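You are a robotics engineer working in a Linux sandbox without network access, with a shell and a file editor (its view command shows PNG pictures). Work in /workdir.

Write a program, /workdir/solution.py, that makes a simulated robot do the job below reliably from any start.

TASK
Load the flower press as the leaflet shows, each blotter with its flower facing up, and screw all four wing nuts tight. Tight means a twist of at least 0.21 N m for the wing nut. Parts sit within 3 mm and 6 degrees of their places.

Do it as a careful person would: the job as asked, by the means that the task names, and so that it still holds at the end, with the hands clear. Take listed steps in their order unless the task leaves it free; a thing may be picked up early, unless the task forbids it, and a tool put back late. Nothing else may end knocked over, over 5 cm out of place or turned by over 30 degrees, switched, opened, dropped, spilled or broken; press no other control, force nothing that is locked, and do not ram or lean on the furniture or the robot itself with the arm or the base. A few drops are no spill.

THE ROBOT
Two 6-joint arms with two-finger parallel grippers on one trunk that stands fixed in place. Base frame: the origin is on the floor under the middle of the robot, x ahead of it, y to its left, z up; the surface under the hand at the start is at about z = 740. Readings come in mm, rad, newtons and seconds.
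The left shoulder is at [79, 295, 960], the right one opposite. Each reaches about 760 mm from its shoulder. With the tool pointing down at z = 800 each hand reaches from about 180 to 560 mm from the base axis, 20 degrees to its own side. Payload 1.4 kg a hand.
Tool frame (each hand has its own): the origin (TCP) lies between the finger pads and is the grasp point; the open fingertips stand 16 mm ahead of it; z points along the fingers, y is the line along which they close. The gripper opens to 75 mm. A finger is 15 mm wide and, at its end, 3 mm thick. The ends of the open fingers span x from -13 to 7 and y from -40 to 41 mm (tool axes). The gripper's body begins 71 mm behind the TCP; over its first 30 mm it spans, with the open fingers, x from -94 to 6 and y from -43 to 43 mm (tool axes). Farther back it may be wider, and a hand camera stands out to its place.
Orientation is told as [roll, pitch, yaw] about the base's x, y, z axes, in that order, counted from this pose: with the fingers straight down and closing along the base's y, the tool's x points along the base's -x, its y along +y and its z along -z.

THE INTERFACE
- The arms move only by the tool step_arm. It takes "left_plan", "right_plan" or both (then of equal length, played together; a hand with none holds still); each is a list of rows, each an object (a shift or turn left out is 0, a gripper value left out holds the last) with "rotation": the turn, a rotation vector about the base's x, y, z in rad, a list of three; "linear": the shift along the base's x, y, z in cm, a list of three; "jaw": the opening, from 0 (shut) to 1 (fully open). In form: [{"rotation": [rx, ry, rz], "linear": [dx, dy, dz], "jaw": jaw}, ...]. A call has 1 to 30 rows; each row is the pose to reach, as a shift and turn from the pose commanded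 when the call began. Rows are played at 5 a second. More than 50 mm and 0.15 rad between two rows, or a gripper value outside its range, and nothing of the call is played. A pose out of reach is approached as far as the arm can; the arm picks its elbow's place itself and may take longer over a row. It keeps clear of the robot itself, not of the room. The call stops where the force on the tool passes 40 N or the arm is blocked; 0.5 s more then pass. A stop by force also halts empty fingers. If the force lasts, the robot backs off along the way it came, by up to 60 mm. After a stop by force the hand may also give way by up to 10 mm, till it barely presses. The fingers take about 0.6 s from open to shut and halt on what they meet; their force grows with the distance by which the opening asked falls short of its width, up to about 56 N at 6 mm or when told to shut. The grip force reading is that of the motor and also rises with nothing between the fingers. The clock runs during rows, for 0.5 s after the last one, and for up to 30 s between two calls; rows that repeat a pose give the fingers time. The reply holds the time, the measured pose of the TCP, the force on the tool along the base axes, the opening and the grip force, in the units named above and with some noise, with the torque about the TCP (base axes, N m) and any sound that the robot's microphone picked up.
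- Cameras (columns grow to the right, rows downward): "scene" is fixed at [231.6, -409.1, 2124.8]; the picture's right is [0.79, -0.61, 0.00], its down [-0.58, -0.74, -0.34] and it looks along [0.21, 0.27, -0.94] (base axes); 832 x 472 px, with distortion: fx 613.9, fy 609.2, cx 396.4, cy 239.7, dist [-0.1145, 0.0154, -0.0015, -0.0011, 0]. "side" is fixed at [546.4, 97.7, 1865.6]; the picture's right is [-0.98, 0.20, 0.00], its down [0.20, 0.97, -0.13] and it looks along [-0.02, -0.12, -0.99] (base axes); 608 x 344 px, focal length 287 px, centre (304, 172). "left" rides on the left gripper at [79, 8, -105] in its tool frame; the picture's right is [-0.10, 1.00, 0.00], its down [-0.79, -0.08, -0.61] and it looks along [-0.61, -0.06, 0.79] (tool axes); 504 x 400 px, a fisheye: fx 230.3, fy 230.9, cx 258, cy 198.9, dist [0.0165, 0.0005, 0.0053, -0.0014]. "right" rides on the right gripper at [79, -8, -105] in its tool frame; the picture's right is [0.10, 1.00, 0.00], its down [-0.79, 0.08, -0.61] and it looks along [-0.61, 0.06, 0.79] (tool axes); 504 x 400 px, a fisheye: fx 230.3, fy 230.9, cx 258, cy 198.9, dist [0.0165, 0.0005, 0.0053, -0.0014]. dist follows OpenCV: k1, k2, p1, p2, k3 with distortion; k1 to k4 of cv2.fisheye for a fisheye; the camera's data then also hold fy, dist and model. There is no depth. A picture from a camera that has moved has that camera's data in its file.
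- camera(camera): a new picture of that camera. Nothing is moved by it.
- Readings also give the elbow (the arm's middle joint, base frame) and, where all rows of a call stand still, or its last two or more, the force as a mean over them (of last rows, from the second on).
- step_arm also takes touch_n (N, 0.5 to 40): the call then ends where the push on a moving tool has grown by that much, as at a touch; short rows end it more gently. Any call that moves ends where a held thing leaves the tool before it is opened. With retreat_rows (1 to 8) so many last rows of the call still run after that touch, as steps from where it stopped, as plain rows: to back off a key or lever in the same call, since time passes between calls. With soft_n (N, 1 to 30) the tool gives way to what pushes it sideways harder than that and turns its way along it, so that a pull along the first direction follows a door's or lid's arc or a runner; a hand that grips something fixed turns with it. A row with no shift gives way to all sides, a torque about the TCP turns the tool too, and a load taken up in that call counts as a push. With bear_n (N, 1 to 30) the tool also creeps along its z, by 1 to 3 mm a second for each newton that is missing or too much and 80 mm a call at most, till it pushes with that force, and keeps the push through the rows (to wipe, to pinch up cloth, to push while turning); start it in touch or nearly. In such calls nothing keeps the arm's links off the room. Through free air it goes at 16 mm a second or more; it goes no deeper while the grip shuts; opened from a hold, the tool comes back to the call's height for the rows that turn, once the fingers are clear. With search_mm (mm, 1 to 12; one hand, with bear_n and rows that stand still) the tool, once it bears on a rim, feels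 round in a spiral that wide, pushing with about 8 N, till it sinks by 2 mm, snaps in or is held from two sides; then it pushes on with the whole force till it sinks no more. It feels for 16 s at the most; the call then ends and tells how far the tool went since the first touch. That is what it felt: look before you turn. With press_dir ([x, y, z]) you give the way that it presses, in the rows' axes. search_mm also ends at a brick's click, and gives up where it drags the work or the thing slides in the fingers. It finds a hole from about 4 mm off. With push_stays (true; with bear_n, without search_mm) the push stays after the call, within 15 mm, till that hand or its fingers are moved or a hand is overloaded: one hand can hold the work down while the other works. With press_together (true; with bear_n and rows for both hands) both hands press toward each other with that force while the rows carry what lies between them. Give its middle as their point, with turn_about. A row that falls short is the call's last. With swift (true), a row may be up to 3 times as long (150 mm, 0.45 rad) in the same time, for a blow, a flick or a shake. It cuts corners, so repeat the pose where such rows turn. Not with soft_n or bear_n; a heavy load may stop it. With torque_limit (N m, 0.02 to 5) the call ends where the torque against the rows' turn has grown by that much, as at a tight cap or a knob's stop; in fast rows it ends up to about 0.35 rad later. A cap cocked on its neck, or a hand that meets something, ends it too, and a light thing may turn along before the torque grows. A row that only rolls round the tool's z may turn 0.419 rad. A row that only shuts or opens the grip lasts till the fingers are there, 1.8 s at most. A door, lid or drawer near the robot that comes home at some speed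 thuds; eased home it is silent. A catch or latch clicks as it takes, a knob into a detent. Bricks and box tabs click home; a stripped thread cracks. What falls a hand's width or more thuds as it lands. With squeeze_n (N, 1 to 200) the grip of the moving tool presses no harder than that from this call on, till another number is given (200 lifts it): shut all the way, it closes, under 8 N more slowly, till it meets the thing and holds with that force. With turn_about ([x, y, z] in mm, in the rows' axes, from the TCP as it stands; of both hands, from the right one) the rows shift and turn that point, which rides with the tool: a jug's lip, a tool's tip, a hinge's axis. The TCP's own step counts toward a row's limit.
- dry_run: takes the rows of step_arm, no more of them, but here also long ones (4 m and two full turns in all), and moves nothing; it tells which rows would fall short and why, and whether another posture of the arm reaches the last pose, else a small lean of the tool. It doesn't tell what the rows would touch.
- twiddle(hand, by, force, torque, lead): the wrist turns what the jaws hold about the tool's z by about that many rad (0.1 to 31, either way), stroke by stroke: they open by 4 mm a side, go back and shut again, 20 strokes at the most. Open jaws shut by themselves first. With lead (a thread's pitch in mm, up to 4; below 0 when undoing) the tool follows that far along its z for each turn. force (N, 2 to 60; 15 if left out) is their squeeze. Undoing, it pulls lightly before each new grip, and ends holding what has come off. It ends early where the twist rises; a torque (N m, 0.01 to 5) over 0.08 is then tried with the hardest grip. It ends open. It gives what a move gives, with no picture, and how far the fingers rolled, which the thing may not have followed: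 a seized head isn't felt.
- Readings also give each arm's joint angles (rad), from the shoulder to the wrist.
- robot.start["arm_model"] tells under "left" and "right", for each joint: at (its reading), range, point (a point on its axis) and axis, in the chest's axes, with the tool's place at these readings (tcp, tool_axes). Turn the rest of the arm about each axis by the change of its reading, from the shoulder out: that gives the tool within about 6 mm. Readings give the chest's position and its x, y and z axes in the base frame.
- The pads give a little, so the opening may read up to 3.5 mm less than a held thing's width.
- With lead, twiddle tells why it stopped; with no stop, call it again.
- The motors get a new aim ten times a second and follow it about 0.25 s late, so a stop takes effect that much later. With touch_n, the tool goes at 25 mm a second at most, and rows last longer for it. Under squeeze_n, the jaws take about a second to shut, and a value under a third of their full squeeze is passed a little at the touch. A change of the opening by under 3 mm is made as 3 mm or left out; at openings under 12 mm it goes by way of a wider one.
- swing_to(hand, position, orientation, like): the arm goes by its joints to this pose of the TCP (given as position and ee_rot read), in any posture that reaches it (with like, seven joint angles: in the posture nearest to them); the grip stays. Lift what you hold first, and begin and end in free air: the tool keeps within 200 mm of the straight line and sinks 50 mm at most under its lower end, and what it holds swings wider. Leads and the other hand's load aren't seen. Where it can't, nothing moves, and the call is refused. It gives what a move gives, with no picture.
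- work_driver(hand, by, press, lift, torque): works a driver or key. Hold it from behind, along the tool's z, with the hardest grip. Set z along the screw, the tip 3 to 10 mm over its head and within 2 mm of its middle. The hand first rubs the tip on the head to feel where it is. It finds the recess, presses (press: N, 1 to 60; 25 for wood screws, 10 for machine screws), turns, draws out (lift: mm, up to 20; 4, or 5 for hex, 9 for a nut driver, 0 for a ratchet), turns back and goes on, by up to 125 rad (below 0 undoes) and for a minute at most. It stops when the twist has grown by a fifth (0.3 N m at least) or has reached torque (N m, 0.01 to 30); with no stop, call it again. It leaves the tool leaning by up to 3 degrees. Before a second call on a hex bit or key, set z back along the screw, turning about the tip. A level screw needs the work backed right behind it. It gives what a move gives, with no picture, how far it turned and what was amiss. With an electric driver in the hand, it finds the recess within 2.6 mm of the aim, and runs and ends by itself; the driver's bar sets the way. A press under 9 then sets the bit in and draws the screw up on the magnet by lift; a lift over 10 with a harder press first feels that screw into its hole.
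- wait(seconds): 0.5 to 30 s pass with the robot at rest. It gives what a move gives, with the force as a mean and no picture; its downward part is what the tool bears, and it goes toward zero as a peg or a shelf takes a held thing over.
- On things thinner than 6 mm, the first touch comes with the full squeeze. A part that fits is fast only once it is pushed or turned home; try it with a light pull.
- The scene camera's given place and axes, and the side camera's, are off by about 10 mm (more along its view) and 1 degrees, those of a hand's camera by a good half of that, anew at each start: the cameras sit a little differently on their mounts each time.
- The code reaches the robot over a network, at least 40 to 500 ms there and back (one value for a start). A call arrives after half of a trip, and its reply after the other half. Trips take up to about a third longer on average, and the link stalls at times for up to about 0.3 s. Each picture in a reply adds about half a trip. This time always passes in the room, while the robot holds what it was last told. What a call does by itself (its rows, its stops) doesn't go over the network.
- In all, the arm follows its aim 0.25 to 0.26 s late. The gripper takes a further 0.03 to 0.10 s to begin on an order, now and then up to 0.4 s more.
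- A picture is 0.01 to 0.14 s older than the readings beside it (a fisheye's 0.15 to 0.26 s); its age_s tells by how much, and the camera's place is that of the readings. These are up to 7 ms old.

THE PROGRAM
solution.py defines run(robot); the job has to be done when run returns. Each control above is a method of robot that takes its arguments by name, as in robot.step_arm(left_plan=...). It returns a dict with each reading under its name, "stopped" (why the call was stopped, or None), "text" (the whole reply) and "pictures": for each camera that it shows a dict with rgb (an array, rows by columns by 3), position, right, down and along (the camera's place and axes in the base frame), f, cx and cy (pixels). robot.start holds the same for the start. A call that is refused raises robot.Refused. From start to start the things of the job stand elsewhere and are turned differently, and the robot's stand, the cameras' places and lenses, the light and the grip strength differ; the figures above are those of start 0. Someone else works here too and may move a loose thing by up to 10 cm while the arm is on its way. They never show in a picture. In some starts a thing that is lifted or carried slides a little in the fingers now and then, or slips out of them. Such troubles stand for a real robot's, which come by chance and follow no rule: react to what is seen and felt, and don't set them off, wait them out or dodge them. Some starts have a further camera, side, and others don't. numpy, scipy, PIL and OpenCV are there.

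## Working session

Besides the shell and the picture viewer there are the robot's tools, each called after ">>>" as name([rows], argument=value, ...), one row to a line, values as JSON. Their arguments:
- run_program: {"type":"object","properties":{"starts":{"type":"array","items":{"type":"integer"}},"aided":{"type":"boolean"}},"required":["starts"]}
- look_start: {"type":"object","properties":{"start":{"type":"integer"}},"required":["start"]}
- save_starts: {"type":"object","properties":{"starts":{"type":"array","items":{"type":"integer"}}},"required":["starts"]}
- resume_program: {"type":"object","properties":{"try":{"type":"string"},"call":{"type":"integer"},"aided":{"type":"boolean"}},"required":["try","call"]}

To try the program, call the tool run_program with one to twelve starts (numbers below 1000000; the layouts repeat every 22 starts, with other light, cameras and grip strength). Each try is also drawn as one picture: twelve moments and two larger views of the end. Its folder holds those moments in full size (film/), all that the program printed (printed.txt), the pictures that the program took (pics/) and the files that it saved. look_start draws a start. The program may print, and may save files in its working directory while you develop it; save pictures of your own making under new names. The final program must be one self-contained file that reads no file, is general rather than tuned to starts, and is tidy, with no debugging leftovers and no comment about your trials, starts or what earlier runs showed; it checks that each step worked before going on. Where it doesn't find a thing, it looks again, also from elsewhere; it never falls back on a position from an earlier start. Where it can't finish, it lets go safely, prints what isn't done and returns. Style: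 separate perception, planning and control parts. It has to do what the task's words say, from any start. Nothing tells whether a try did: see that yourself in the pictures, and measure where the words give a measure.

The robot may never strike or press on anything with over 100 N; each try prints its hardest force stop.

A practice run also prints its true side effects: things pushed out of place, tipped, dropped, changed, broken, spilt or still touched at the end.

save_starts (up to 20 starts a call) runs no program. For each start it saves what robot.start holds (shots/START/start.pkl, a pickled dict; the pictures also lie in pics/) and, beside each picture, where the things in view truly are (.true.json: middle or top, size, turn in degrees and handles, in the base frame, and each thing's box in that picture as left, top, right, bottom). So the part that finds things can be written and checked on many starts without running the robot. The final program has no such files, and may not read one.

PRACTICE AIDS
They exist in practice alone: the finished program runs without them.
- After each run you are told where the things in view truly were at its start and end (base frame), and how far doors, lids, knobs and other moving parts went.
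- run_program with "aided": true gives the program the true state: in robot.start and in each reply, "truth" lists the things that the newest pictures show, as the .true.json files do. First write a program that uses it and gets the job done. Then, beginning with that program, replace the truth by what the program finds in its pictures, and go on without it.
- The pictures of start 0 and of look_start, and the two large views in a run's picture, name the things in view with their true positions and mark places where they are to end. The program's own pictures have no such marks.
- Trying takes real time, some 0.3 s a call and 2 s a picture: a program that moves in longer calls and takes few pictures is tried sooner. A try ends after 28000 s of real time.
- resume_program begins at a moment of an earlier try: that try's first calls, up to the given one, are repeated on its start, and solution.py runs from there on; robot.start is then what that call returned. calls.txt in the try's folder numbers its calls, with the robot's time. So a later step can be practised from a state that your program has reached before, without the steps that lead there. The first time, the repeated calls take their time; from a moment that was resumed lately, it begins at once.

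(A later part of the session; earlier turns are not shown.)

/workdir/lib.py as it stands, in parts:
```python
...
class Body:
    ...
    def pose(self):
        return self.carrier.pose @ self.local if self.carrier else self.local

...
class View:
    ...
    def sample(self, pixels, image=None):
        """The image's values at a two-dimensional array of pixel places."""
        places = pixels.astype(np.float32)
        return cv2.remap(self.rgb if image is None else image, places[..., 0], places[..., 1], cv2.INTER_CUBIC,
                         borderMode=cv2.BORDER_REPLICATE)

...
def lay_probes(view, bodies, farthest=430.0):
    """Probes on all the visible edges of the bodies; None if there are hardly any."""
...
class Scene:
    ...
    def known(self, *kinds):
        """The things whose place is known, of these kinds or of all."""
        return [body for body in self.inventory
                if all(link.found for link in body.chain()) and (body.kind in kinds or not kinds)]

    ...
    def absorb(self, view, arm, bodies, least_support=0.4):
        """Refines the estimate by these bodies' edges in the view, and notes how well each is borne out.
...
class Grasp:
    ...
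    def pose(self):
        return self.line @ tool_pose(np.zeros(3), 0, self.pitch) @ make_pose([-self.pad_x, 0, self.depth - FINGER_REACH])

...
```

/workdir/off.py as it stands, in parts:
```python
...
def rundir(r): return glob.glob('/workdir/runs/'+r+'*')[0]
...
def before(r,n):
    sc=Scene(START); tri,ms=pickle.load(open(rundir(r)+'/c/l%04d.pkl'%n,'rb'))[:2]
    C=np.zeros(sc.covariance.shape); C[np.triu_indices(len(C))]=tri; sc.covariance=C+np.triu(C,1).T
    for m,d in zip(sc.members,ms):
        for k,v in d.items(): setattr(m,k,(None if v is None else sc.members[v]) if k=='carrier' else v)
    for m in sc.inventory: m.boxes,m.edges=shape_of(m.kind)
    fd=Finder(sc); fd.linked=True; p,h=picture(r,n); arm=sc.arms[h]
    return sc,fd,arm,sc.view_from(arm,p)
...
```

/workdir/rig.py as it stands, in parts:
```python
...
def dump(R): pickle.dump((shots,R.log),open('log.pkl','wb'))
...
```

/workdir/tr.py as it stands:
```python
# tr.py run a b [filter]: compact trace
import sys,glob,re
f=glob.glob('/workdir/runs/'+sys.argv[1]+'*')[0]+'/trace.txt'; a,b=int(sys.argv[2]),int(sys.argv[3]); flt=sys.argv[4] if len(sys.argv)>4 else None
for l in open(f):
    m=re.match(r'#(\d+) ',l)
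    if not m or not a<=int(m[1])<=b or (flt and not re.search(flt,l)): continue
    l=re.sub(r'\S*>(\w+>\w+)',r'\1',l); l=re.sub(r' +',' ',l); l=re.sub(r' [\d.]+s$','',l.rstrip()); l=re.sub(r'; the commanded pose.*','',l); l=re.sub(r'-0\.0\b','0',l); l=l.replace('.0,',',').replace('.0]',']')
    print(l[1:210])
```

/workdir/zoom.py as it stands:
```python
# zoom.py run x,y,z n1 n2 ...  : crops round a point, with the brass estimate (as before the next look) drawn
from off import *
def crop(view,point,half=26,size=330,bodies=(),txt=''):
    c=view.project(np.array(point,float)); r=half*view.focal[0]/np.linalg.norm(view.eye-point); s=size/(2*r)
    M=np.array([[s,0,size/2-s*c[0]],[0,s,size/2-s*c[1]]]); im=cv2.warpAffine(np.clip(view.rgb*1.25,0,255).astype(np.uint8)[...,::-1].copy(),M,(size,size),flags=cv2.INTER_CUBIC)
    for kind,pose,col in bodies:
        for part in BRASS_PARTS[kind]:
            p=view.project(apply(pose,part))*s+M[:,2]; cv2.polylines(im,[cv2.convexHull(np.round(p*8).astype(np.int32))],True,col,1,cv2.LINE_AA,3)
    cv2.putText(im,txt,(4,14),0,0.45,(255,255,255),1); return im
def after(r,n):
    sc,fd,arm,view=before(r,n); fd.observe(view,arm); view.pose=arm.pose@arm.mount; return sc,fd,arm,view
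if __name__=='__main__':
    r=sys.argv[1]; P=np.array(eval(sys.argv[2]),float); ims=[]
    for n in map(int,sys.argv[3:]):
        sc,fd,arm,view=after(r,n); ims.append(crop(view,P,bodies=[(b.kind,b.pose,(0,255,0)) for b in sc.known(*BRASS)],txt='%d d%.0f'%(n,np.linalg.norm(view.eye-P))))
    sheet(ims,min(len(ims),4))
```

View /workdir/v/a.png

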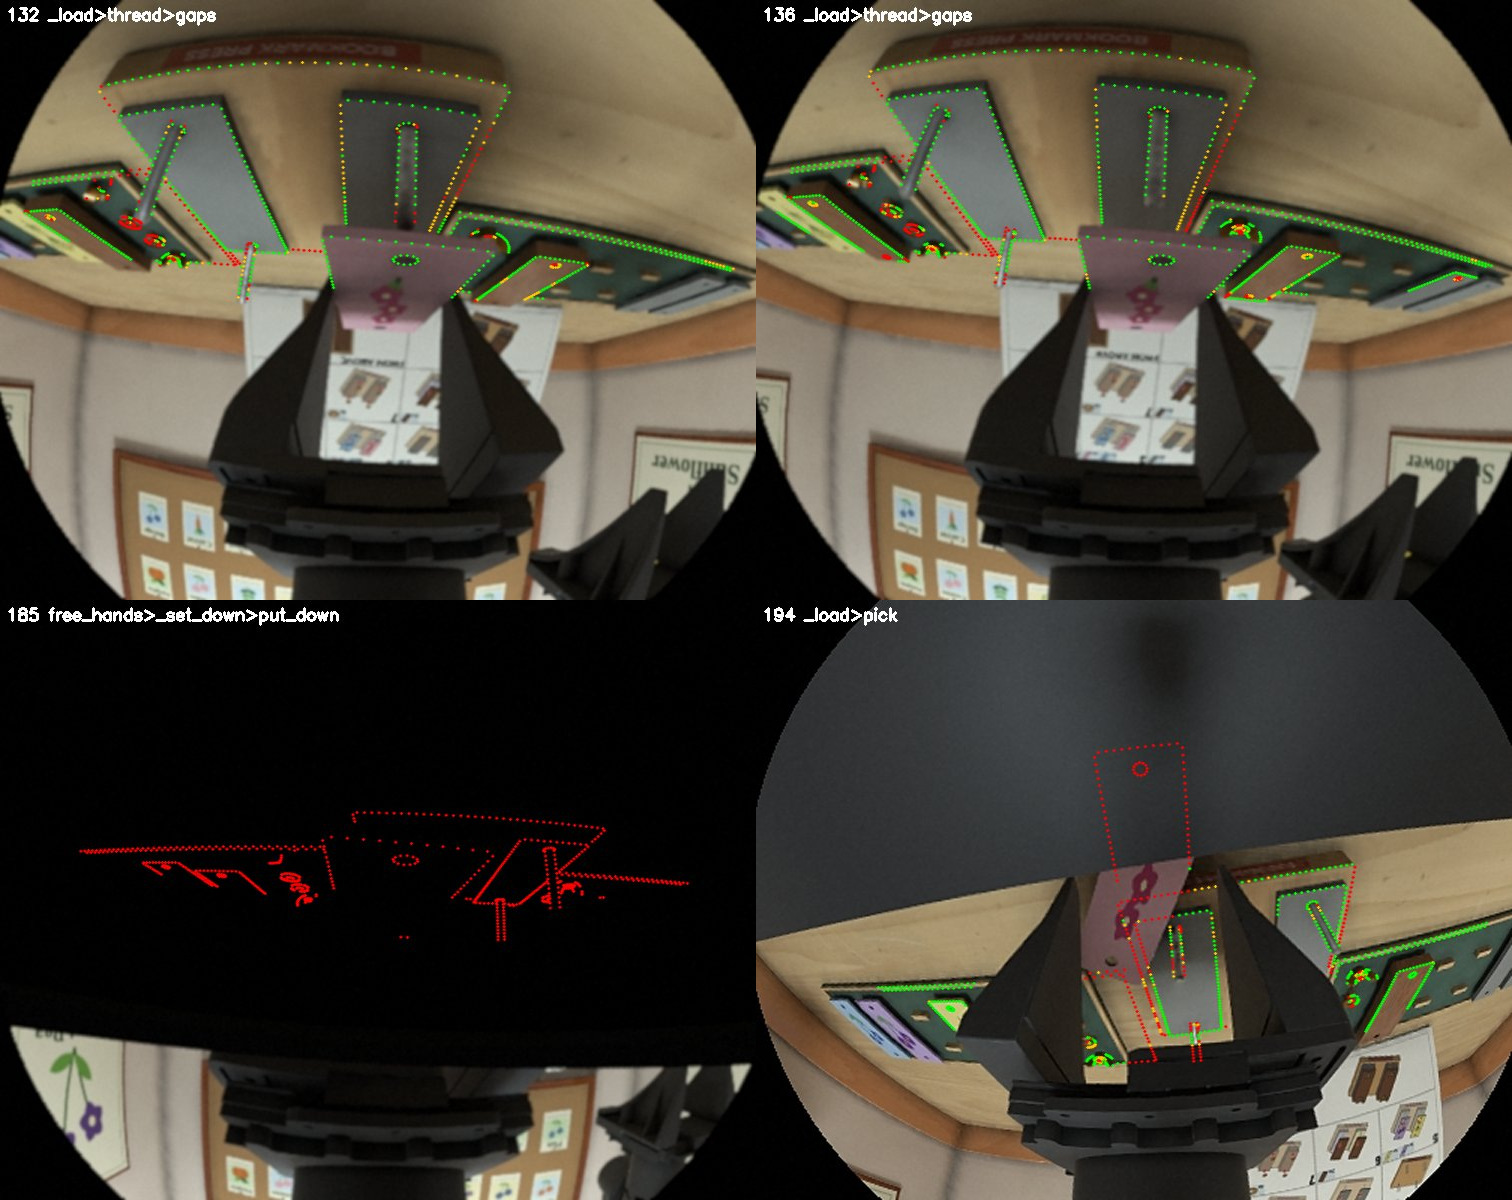

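```bash
cd /workdir; grep -n "SETBACK\|STEP" runs/028_start53/trace.txt | tail -9 | cut -c1-150;  python tr.py 028_start53 235 300 'look|PICK|PUT|SETB|STEP|!!|desc ' | cut -c1-200
```

```text
261:#209 STEP put the left yellow on t=476 real=630 cpu=51
302:#239 STEP put the right purple on t=541 real=742 cpu=57
336:#264 STEP put the left board on t=595 real=833 cpu=62
364:#284 SETBACK the board isn't where it should be _load>thread>gaps
412:#320 SETBACK the board isn't where it should be _load>thread>_let_slide
458:#355 SETBACK the board isn't where it should be _load>thread>_let_slide
485:#380 SETBACK the board isn't where it should be _load>pick
536:#423 SETBACK the board isn't where it should be _load>thread>_let_slide
562:#447 SETBACK the board isn't where it should be _load>pick
236 look r _let_slide>gaps | bas0.62 fel0.02 yel0.55 was0.03 was0.34 was0.02 was0.18 nut0.35 | held [-1.5,0,9.1] rel [0.6,44,50.1] lean0 true [0.5,44,49] tilt0 inn0.4/0.0 A56y
239 look r thread>_let_slide | bas0.61 was0.48 was0.33 nut0.40 inn1.7/0.2 A63
239 STEP put the right purple on t=541 real=742 cpu=57
239 PICK purple [554,-441,755] lean0 R pitch0.30 along0 depth5.5 slack13 width46.0 padx0.0 head0.03
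241 look r _load>pick | nut0.50 inn1.1/0.1 A80
242 desc r from 30 miss [-0.5,0.9,1,-0.1,-0.1,-0.1] used [-1.1,0,-2.6] lag [-0.7,-0.7,-3.5]
243 look r _load>pick | was0.21 nut0.44 inn0.9/0.0 A73
244 desc r from 18 miss [-1.3,-0.6,-1.8,-0.1,0.3,-0.1] used [-0.7,-0.7,-3.5] lag [0.6,0.1,-1.8]
245 desc r from 12 miss [0.8,-1,0.3,-0.1,0,0] used [0.1,-0.2,-2.5] lag [-0.8,0.9,-2.9]
246 look r _load>pick | inn0.7/0.0 A70B
249 look r _load>pick | pur0.74 was0.26 nut0.42 | held [0.5,0,11.6] inn0.3/0.0 A71
251 look r thread>gaps | bas0.70 pur0.63 nut0.45 was0.21 | held [0.5,0,11.7] rel [-2.1,-42,104.4] lean0 true [-2.5,-42.1,103] tilt1 inn4.5/0.2 A68P
252 desc r from 23 miss [-0.6,2.5,-0.3,0.3,0,0] used [-0.4,0.4,-2.7] lag [-0.4,-1.5,-2.3]
253 look r thread>gaps | bas0.72 fel0.44 pur0.62 was0.21 nut0.48 | held [0.5,0,11.7] rel [-0.6,-41.2,80.4] lean0 true [-0.6,-41,79] tilt1 inn0.5/0.1 A68P
254 desc r from 7 miss [-0.8,-1,-0.6,0.2,0.1,0.2] used [-0.4,-1.5,-2.3] lag [0.1,-0.3,-1.6]
255 look r thread>gaps | bas0.72 fel0.25 pur0.61 was0.25 nut0.47 | held [0.5,0,11.7] rel [-0.5,-45.3,72.3] lean0 true [-0.4,-45,71] tilt1 inn0.4/0.0 A68P
256 desc r from -1 miss [0,-0.5,-0.1,0.1,0,0.1] used [-0.1,-0.8,-1.9] lag [0,-0.7,-1.8]
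257 look r thread>gaps | bas0.73 fel0.46 pur0.63 was0.10 | held [0.5,0,11.7] rel [0.2,-44.6,72.8] lean0 true [-0.5,-44,72] tilt0 inn0.2/0.1 A70P
258 desc r from 12 miss [0,-0.5,1,0.2,0.1,0.1] used [0,-0.7,-1.9] lag [-0.1,-0.2,-2.9]
259 look r thread>gaps | bas0.72 fel0.21 pur0.57 was0.14 nut0.50 | held [0.5,0,11.8] rel [0.3,-44.6,61.9] lean0 true [-0.5,-44,61] tilt1 inn0.3/0.0 A67P
261 look r _let_slide>gaps | bas0.61 fel0.01 pur0.57 nut0.49 | held [0.5,0,11.8] rel [-0.2,-45,47.2] lean1 true [-0.5,-44,46] tilt0 inn0.3/0.1 A62P
264 look r thread>_let_slide | bas0.64 nut0.50 inn1.3/0.2 A67
264 STEP put the left board on t=595 real=833 cpu=62
264 PICK board [542,135,759] lean0 L pitch0.18 along0 depth9.5 slack13 width46.0 padx0.0 head0.00
267 look l _load>pick | nut0.49 inn1.0/0.0 A76BB
268 desc l from 33 miss [0.7,0.2,1,-0.2,-0.3,0] used [-1.1,-0.1,-2.5] lag [-1.8,-0.3,-3.5]
269 look l _load>pick | was0.42 inn0.3/0.1 A73BB
270 desc l from 17 miss [0.3,0.2,-1.1,0.1,0.1,0.1] used [-1.8,-0.3,-3.5] lag [-2.1,-0.4,-2.4]
271 desc l from 13 miss [-0.3,-0.2,1,0.1,0.1,0.1] used [-2,-0.3,-2.8] lag [-1.6,-0.1,-3.8]
272 look l _load>pick | boa0.50 nut0.46 inn0.1/0.0 A70bb
275 look l _load>pick | boa0.51 was0.45 | held [-2.9,-0.1,6.9] inn0.5/0.0 A72b
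277 look l thread>gaps | bas0.84 boa0.47 nut0.41 | held [-3,-0.1,6.8] rel [1.4,45.4,105.4] lean0 true [1.4,45.1,104] tilt0 inn1.1/0.1 A71b
278 desc l from 20 miss [-1.7,-0.3,-2.2,-0.1,0.2,-0.1] used [-1.8,-0.2,-3.4] lag [0,0.1,-1]
279 look l thread>gaps | bas0.83 yel0.43 boa0.41 was0.47 was0.28 nut0.47 | held [-3,-0.1,6.8] rel [-1.5,43.9,82.8] lean0 true [-1.5,44,81] tilt0 inn0.4/0.0 A66b
280 desc l from 6 miss [0.4,-0.2,-0.2,0.3,0.3,0.4] used [0,0.1,-1] lag [-0.4,0.4,-0.8]
281 look l thread>gaps | bas0.85 boa0.38 was0.29 was0.34 was0.34 nut0.45 | held [-2.9,-0.1,6.8] rel [0.2,43.6,76.8] lean0 true [-0.5,43,75] tilt0 inn0.2/0.1 A65b
282 desc l from 12 miss [0.4,-0.3,-0.1,0.1,0,-0.2] used [-0.2,0.3,-0.9] lag [-0.7,0.4,-0.7]
283 look l thread>gaps | bas0.79 yel0.07 boa0.05 was0.21 was0.15 was0.32 nut0.45 | held [-2.9,-0.1,6.8] rel [0.1,43.3,64.9] lean0 true [-0.5,43,57] tilt2 inn0.6/0.0 A54b
284 look l thread>gaps | bas0.79 yel0.07 boa0.05 was0.12 was0.17 was0.43 nut0.46 | held [-2.9,-0.1,6.8] rel [0,43.3,64.9] lean0 true [-0.5,43,57] tilt2 inn0.0/0.0 A55b
284 SETBACK the board isn't where it should be thread>gaps
287 look l _set_down>put_down | bas0.76 blu0.04 boa0.08 was0.12 nut0.50 | held [-3,-0.1,6.8] inn0.4/0.1 A60b
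288 desc l from 35 miss [0.9,-0.9,0.7,0.2,-0.1,0] used [-0.5,0.3,-0.9] lag [-1.3,1.3,-1.4]
289 desc l from 15 miss [-0.2,0.5,2,-0.2,-0.5,0] used [-1.3,1.3,-1.4] lag [-1.2,0.8,-3.4]
289 PUT board [334.9,135.5,753.2] lean1 roll-0 pitch0.19 yaw0.00 low746.1 tips740.0
294 PICK board [335,130,746] lean0 L pitch0.00 along0 depth6.0 slack13 width46.0 padx0.0 head0.00
296 look l _load>pick | bas0.75 blu0.05 boa0.28 was0.43 nut0.45 inn5.5/0.1 A62b
297 look l _load>pick | bas0.75 blu0.04 boa0.28 was0.44 nut0.48 inn0.0/0.0 A63b
298 desc l from 30 miss [-0.6,0.9,0,0.2,-0.1,0] used [-1.2,1,-1.4] lag [-0.5,0.2,-1.4]
299 look l _load>pick | bas0.70 blu0.02 boa0.29 was0.25 nut0.38 inn0.2/0.1 A58bw
300 desc l from 16 miss [0,1.1,-1,0.2,0.2,0.1] used [-0.5,0.2,-1.4] lag [-0.5,-0.8,-0.3]
```

```bash
cd /workdir; cat ss.py | head -20; python ss.py 028_start53 281 283 296 320 355 423; python tr.py 028_start53 300 356 'look|PICK|PUT|SETB|STEP|!!' | cut -c1-200
```

```text
# contact sheet of snapshots: ss.py run n1 n2 ... | a-b
import sys,glob,cv2,numpy as np,os
run=glob.glob('/workdir/runs/'+sys.argv[1]+'*')[0]; have=sorted(int(os.path.basename(f)[:4]) for f in glob.glob(run+'/s/*.jpg')); ns=[]
for a in sys.argv[2:]:
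    if '-' in a: lo,hi=map(int,a.split('-')); ns+=[n for n in have if lo<=n<=hi]
    else: ns.append(int(a))
ims=[cv2.imread(run+'/s/%04d.jpg'%n) for n in ns]; k=2 if len(ims)<=4 else 3 if len(ims)<=9 else 4
while len(ims)%k: ims.append(ims[0]*0)
im=np.vstack([np.hstack(ims[i:i+k]) for i in range(0,len(ims),k)]); s=min(1,1600/im.shape[1])
cv2.imwrite('/workdir/v/a.png',cv2.resize(im,None,fx=s,fy=s,interpolation=cv2.INTER_AREA)); print(ns)
[281, 283, 296, 320, 355, 423]
303 look l _load>pick | bas0.66 blu0.02 boa0.27 inn0.4/0.0 A55b
306 look l _load>pick | bas0.70 blu0.02 boa0.33 nut0.26 | held [1,0,11.8] inn1.0/0.0 A61b
308 look l thread>gaps | bas0.80 boa0.37 nut0.49 | held [1.2,0,11.6] rel [0.4,43.6,107.2] lean0 true [0.5,43,105] tilt0 inn0.4/0.0 A67b
310 look l thread>gaps | bas0.80 boa0.33 nut0.46 | held [1.2,0,11.5] rel [-1,44.2,86.6] lean0 true [-0.5,44,85] tilt0 inn0.1/0.1 A66b
312 look l thread>gaps | bas0.79 boa0.32 nut0.48 | held [1.2,0,11.4] rel [-0.4,43.7,76.6] lean0 true [-0.5,43,75] tilt0 inn0.3/0.0 A63b
314 look l thread>gaps | bas0.81 boa0.32 was0.42 was0.40 nut0.42 | held [1.2,0,11.4] rel [-0.2,44.7,64.9] lean0 true [0.5,44,63] tilt1 inn0.9/0.1 A61b
316 look l _let_slide>gaps | bas0.76 boa0.28 was0.21 was0.47 nut0.48 | held [1.2,0,11.4] rel [0.4,44,50.4] lean0 true [0.5,44,49] tilt1 inn0.2/0.1 A61b
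319 look l thread>_let_slide | bas0.53 boa0.23 was0.48 nut0.43 inn0.7/0.1 A60
320 look l thread>_let_slide | bas0.53 boa0.21 was0.45 nut0.43 inn0.2/0.0 A61
320 SETBACK the board isn't where it should be thread>_let_slide
323 PICK board [548,-243,759] lean0 R pitch0.18 along0 depth9.5 slack13 width46.0 padx0.0 head0.03
326 look r _load>pick | was0.40 nut0.28 inn4.3/0.1 A75
328 look r _load>pick | inn0.4/0.0 A76BB
331 look r _load>pick | boa0.50 inn0.5/0.1 A69bb
334 look r _load>pick | boa0.55 nut0.20 | held [1.2,0,7.6] inn0.4/0.0 A74B
336 look r thread>gaps | bas0.77 boa0.45 was0.37 nut0.40 | held [1.2,0,7.6] rel [-9.1,45.9,109.2] lean0 true [-9.6,45.7,108] tilt0 inn4.8/0.1 A65b
338 look r thread>gaps | bas0.73 yel0.02 boa0.44 was0.30 was0.12 was0.34 nut0.47 | held [1.2,0,7.6] rel [-2.8,45.5,83.6] lean0 true [-3.6,44.9,82] tilt0 inn0.6/0.0 A61b
340 look r thread>gaps | bas0.73 yel0.03 boa0.43 was0.29 was0.04 was0.36 nut0.43 | held [1.2,0,7.6] rel [1.4,44.7,78.1] lean0 true [0.5,44,77] tilt0 inn0.3/0.1 A61b
342 look r thread>gaps | bas0.71 yel0.02 boa0.41 was0.18 was0.13 was0.30 nut0.45 | held [1.2,0,7.6] rel [0.7,42.9,75.8] lean0 true [0.5,43,75] tilt1 inn0.3/0.0 A60b
344 look r thread>gaps | bas0.73 yel0.02 boa0.41 was0.20 was0.10 was0.27 nut0.46 | held [1.2,0,7.6] rel [0.3,42.7,77.2] lean0 true [-0.5,42,76] tilt0 inn0.3/0.0 A60b
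346 look r thread>gaps | bas0.73 yel0.04 boa0.42 was0.34 was0.05 was0.19 nut0.43 | held [1.2,0,7.6] rel [0.5,44,77.4] lean0 true [0.5,44,76] tilt1 inn0.2/0.0 A60b
348 look r thread>gaps | bas0.73 yel0.04 boa0.41 was0.29 nut0.46 was0.09 was0.16 nut0.41 | held [1.2,0,7.6] rel [0.5,44.2,66.3] lean0 true [0.5,44,65] tilt1 inn0.3/0.0 A59b
350 look r _let_slide>gaps | bas0.71 yel0.04 boa0.39 was0.03 was0.32 was0.04 was0.19 nut0.42 | held [1.1,0,7.6] rel [0.8,45.1,64.4] lean0 true [0.4,45,63] tilt1 inn0.3/0.1 A57b
354 look r thread>_let_slide | bas0.51 boa0.11 was0.47 nut0.37 was0.14 was0.28 nut0.47 inn0.3/0.0 A52N
355 look r thread>_let_slide | bas0.52 boa0.12 was0.41 nut0.38 was0.09 was0.16 nut0.44 inn0.2/0.0 A52N
355 SETBACK the board isn't where it should be thread>_let_slide
```

View /workdir/v/a.png

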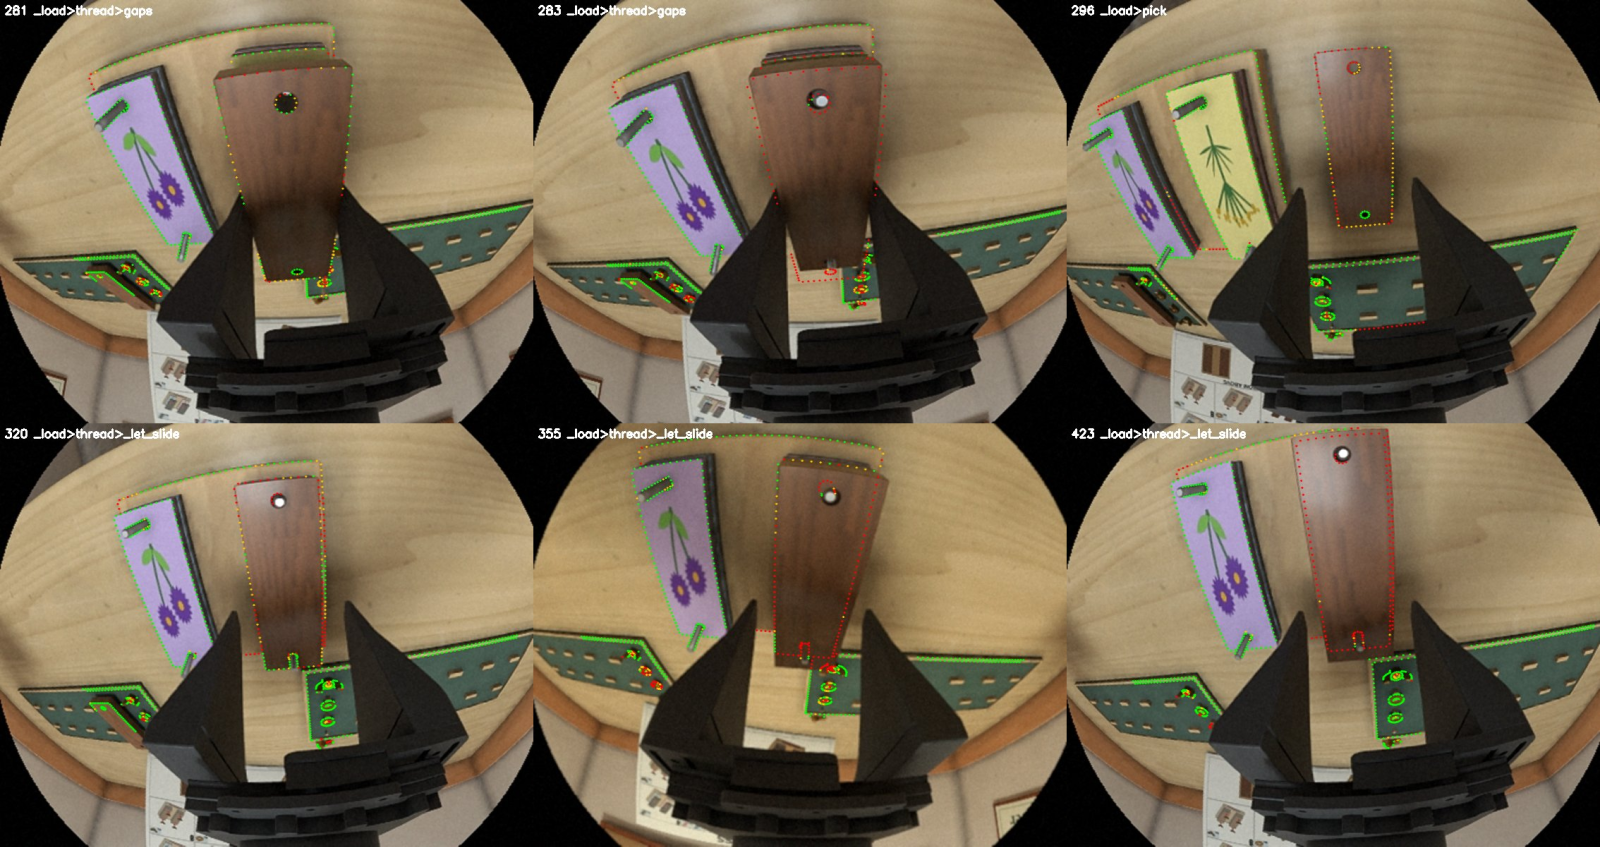

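```bash
cd /workdir; grep "SETBACK\|STEP" runs/028_start55/trace.txt | tail -9 | cut -c1-150;  python tr.py 028_start55 575 664 'look|PICK|PUT|SETB|STEP|!!|INSP' | cut -c1-170
```

```text
#503 STEP put the near right washer on t=956 real=1416 cpu=91
#533 STEP put the far left nut on t=1004 real=1499 cpu=95
#558 STEP run the far left nut down t=1046 real=1555 cpu=97
#575 SETBACK the nut isn't to be seen on its stud _run_down>run_down
#599 SETBACK the nut isn't to be seen on its stud _run_down>run_down
#613 SETBACK the nut isn't to be seen on its stud _run_down>run_down
#627 SETBACK the nut isn't to be seen on its stud _run_down>run_down
#642 SETBACK the nut isn't to be seen on its stud _run_down>run_down
#658 SETBACK the nut isn't to be seen on its stud _run_down>run_down
575 look l _run_down>run_down | bas0.25 blu0.07 boa0.16 was0.00 nut0.29 inn0.0/0.1 A43a43A43b
575 SETBACK the nut isn't to be seen on its stud _run_down>run_down
580 look l run_down>_approach | bas0.50 boa0.39 boa0.50 nut0.47 inn0.1/0.8 A64
583 look l run_down>_approach | bas0.50 boa0.36 nut0.47 inn0.3/0.2 A64
588 look l _run_down>run_down | bas0.29 blu0.05 boa0.17 was0.00 nut0.36 inn1.1/2.0 A46a46A46b
593 look l _run_down>run_down | bas0.29 blu0.09 boa0.19 was0.00 nut0.44 inn0.7/1.4 A46a46A46b
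598 look l _run_down>run_down | bas0.27 blu0.11 boa0.19 was0.00 nut0.38 inn0.4/0.3 A44a44A44b
599 look l _run_down>run_down | bas0.27 blu0.11 boa0.19 was0.00 nut0.41 inn0.2/0.2 A44a44A44b
599 SETBACK the nut isn't to be seen on its stud _run_down>run_down
604 look l run_down>_approach | bas0.48 boa0.38 boa0.47 nut0.45 inn0.2/1.5 A63
607 look l run_down>_approach | bas0.50 boa0.34 boa0.48 inn0.4/0.5 A63
612 look l _run_down>run_down | bas0.26 blu0.10 boa0.20 was0.00 nut0.33 inn0.2/1.3 A43a43A43b
613 look l _run_down>run_down | bas0.24 blu0.10 boa0.19 was0.00 nut0.26 inn0.1/0.2 A42a42A42b
613 SETBACK the nut isn't to be seen on its stud _run_down>run_down
618 look l run_down>_approach | bas0.50 boa0.40 boa0.45 nut0.47 inn0.4/0.1 A63
621 look l run_down>_approach | bas0.48 boa0.34 boa0.49 nut0.42 inn0.3/0.7 A62
626 look l _run_down>run_down | bas0.25 blu0.12 boa0.19 was0.00 nut0.32 inn1.3/1.7 A41a42A41b
627 look l _run_down>run_down | bas0.24 blu0.11 boa0.18 was0.00 nut0.28 inn0.1/0.1 A41a41A41b
627 SETBACK the nut isn't to be seen on its stud _run_down>run_down
632 look l run_down>_approach | bas0.50 boa0.41 boa0.49 nut0.46 inn0.4/1.1 A64
635 look l run_down>_approach | bas0.49 boa0.34 boa0.49 nut0.48 inn0.3/0.6 A63
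641 look l _run_down>run_down | bas0.25 blu0.12 boa0.18 was0.50 was0.00 nut0.27 inn0.6/0.1 A41a42A41b
642 look l _run_down>run_down | bas0.25 blu0.12 boa0.18 was0.00 nut0.30 inn0.1/0.3 A42a42A42b
642 SETBACK the nut isn't to be seen on its stud _run_down>run_down
647 look l run_down>_approach | bas0.49 boa0.40 boa0.48 nut0.37 inn0.7/0.9 A63
650 look l run_down>_approach | bas0.51 boa0.36 inn0.2/1.8 A64
657 look l _run_down>run_down | bas0.27 blu0.12 boa0.19 was0.00 nut0.33 inn0.2/1.2 A43a43A43b
658 look l _run_down>run_down | bas0.26 blu0.12 boa0.17 was0.00 nut0.34 inn0.2/0.2 A42a42A42b
658 SETBACK the nut isn't to be seen on its stud _run_down>run_down
```

```bash
cd /workdir; python ss.py 028_start55 583 588 613 658; for s in 44 45 48 54 58; do echo $s; grep -B1 "SETBACK the nut isn't to be" runs/028_start$s/trace.txt | grep look | sed 's/[^ ]*>//; s/ inn.*//' | cut -c1-150; done
```

```text
[583, 588, 613, 658]
44
#579 look l run_down | bas0.21 pin0.03 blu0.00 boa0.12 boa0.45 was0.43 was0.00 nut0.31
#593 look l run_down | bas0.24 pin0.03 blu0.00 boa0.11 boa0.43 was0.00 nut0.31
45
#1034 look r _approach | bas0.47 fel0.00 boa0.40 nut0.34 nut0.44 nut0.25 nut0.36
#1037 look r _approach | bas0.48 fel0.00 boa0.42 nut0.43 nut0.44 nut0.26 nut0.42
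#1040 look r _approach | bas0.46 fel0.00 boa0.39 nut0.39 nut0.44 nut0.26 nut0.35
48
#490 look l run_down | bas0.41 boa0.35 was0.33 nut0.26
#510 look l run_down | bas0.28 boa0.15 was0.40 was0.35 nut0.10
54
#1207 look r _approach | bas0.54 yel0.05 boa0.42 nut0.27
58
#507 look l run_down | bas0.27 blu0.01 boa0.18 nut0.29 was0.42 was0.00
```

View /workdir/v/a.png

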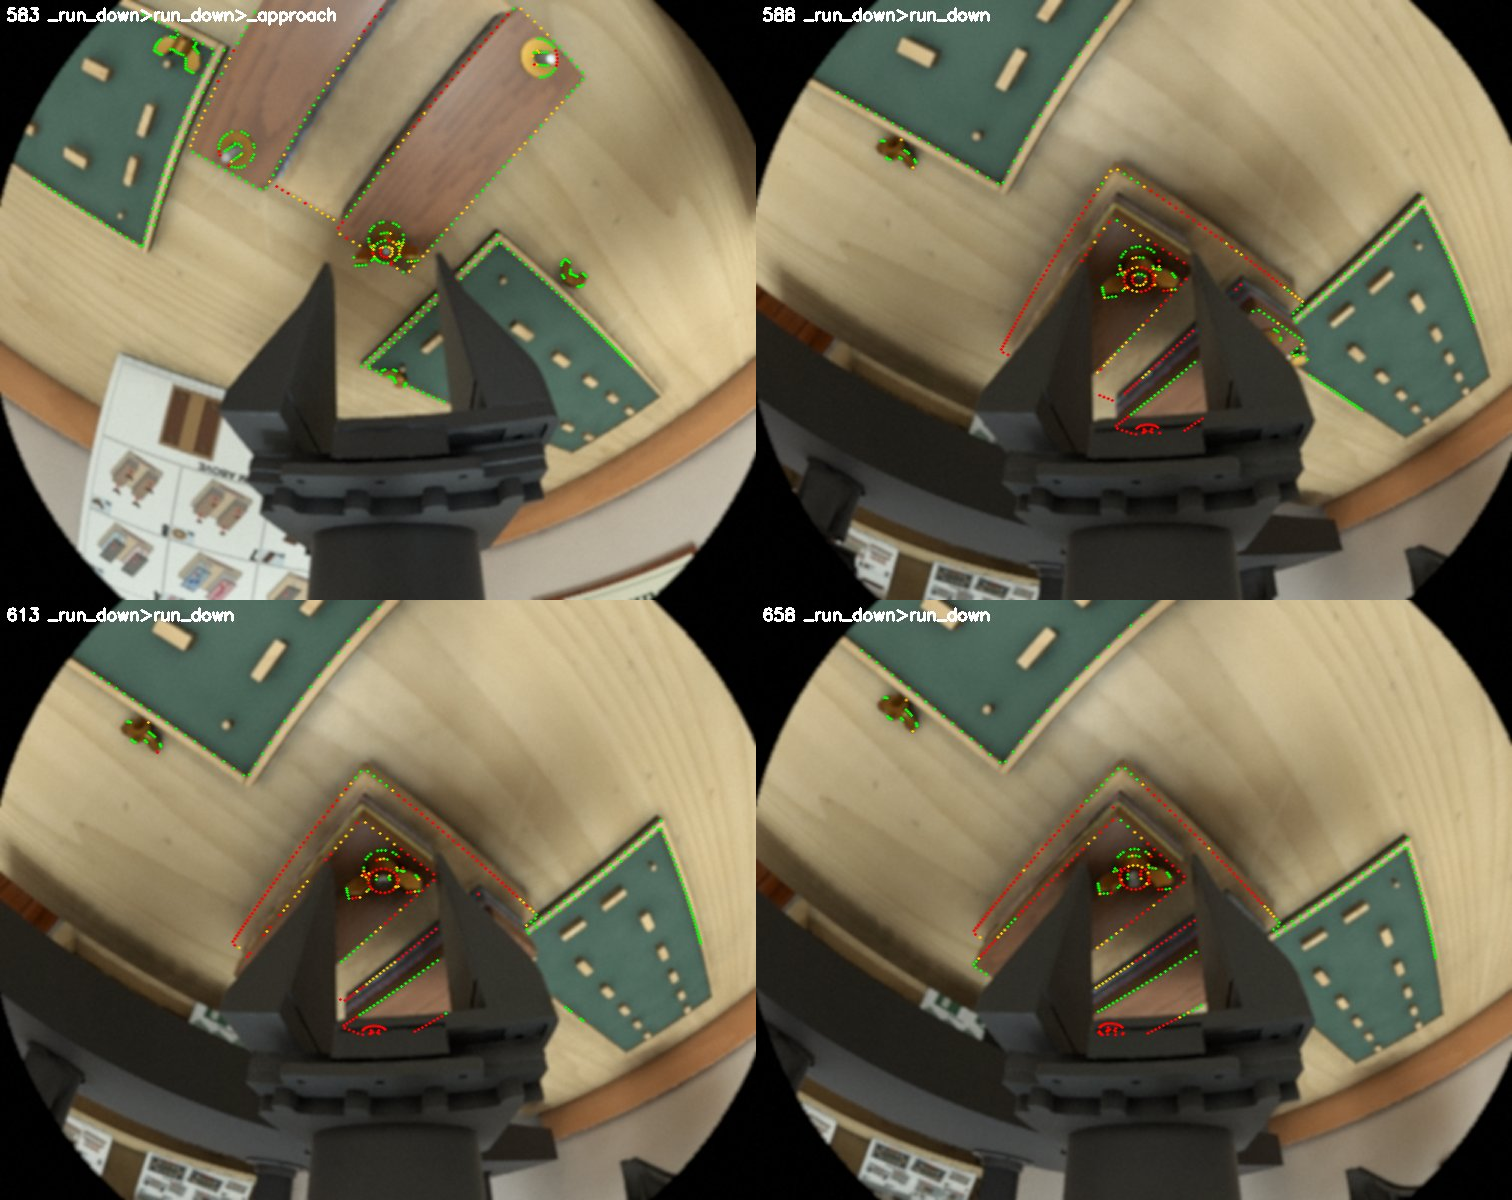

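```bash
cd /workdir; cat off.py; cat > m1.py <<'E'
# colours just inside fitted edges, per class, over the looks of run 028
from zoom import *
import re,collections
D=collections.defaultdict(list)
for s in (44,45,46,47,48,49,53,54,55,57,58,61):
    r='028_start%d'%s
    L=[(int(l.split()[0][1:]),l) for l in open(rundir(r)+'/trace.txt') if ' look ' in l]
    L=[n for n,l in L if n>40 and (s!=53 or n<321) and (s!=61 or n<180)]
    for n in L[::max(1,len(L)//45)]:
        sc,fd,arm,view=before(r,n)
        sc.absorb(view,arm,sc.known()); view.pose=arm.pose@arm.mount
        p=lay_probes(view,sc.known(),300)
        if p is None: continue
        ins=view.sample((p.pixels-2*p.across)[None])[0]; out=view.sample((p.pixels+2*p.across)[None])[0]
        for c in set(p.colours):
            m=p.colours==c; D[c].append((s,n,ins[m],out[m],view.table_colour))
pickle.dump(dict(D),open('cols.pkl','wb'))
E
time OMP_NUM_THREADS=1 python m1.py
```

```text
"""offline: rebuild scene/finder as they stood before a look"""
import glob,json,os,sys,time
from dev import *
def rundir(r): return glob.glob('/workdir/runs/'+r+'*')[0]
def looks(r): return sorted(int(os.path.basename(f)[1:5]) for f in glob.glob(rundir(r)+'/c/l*.pkl'))
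def cams(r): return [int(l.split()[0]) for l in open(rundir(r)+'/calls.txt') if 'camera' in l]
def picture(r,n):
    d=rundir(r); fs=sorted((f for f in glob.glob(d+'/pics/*.png') if not os.path.basename(f).startswith('000')),key=lambda f:int(os.path.basename(f).split('_')[0]))
    f=fs[cams(r).index(n)]; p=json.load(open(f[:-4]+'.json')); p['rgb']=cv2.imread(f)[...,::-1]; return p,os.path.basename(f).split('_')[1][:-4]
START=pickle.load(open('/workdir/shots/8/start.pkl','rb'))
def before(r,n):
    sc=Scene(START); tri,ms=pickle.load(open(rundir(r)+'/c/l%04d.pkl'%n,'rb'))[:2]
    C=np.zeros(sc.covariance.shape); C[np.triu_indices(len(C))]=tri; sc.covariance=C+np.triu(C,1).T
    for m,d in zip(sc.members,ms):
        for k,v in d.items(): setattr(m,k,(None if v is None else sc.members[v]) if k=='carrier' else v)
    for m in sc.inventory: m.boxes,m.edges=shape_of(m.kind)
    fd=Finder(sc); fd.linked=True; p,h=picture(r,n); arm=sc.arms[h]
    return sc,fd,arm,sc.view_from(arm,p)
def truth(r,n):
    for l in open(rundir(r)+'/truth.jsonl'):
        k,T=json.loads(l)
        if k==n: return [dict(name=a,centre=np.array(b),yaw=c,tilt=d) for a,b,c,d in T]
def sup(sc): return ' '.join('%s%.2f'%(b.kind[:2],b.support) for b in sc.known() if b.seen>10)
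real	2m10.146s
user	2m8.670s
sys	0m0.812s
```

```bash
cd /workdir && wc -l src/*.py && ls
```

```text
   131 src/p0_geometry.py
   217 src/p1_model.py
   277 src/p2_vision.py
   309 src/p3_scene.py
   308 src/p3b_finder.py
   347 src/p4_planning.py
   157 src/p5_control.py
   410 src/p6_skills.py
   176 src/p7_job.py
  2332 total
X0.pkl
__pycache__
a1.py
a10.py
a2.py
a3.py
a4.py
a5.py
a6.py
a7.py
a8.py
a9.py
all5.sh
b1.py
b2.py
b3.py
b4.py
b5.py
b6.py
b7.py
build.py
c1.py
c2.py
c3.py
c4.py
c5.py
c6.py
c7.py
cols.pkl
common.py
d1.py
d2.py
d3.py
d4.py
d5.py
d6.py
d7.py
d8.py
dev.py
devtruth.py
e1.py
e2.py
e3.py
ed.py
f1.py
fitted.pkl
fp.pkl
fpts.pkl
g1.py
g2.py
g3.py
g4.py
g5.py
g6.py
g7.py
h1.py
h2.py
h3.py
h4.py
harness.py
holes0.pkl
holes6.pkl
holes8.pkl
k1.py
k2.py
k3.py
k4.py
k5.py
k6.py
kin.py
lib.py
m1.py
mounts.pkl
o1.txt
o2.txt
off.py
old
pics
poses.pkl
rig.py
runs
sh.py
shots
solution.py
src
ss.py
start0
stub.sh
sv.py
tr.py
v
x1.py
x2.py
zoom.py
```

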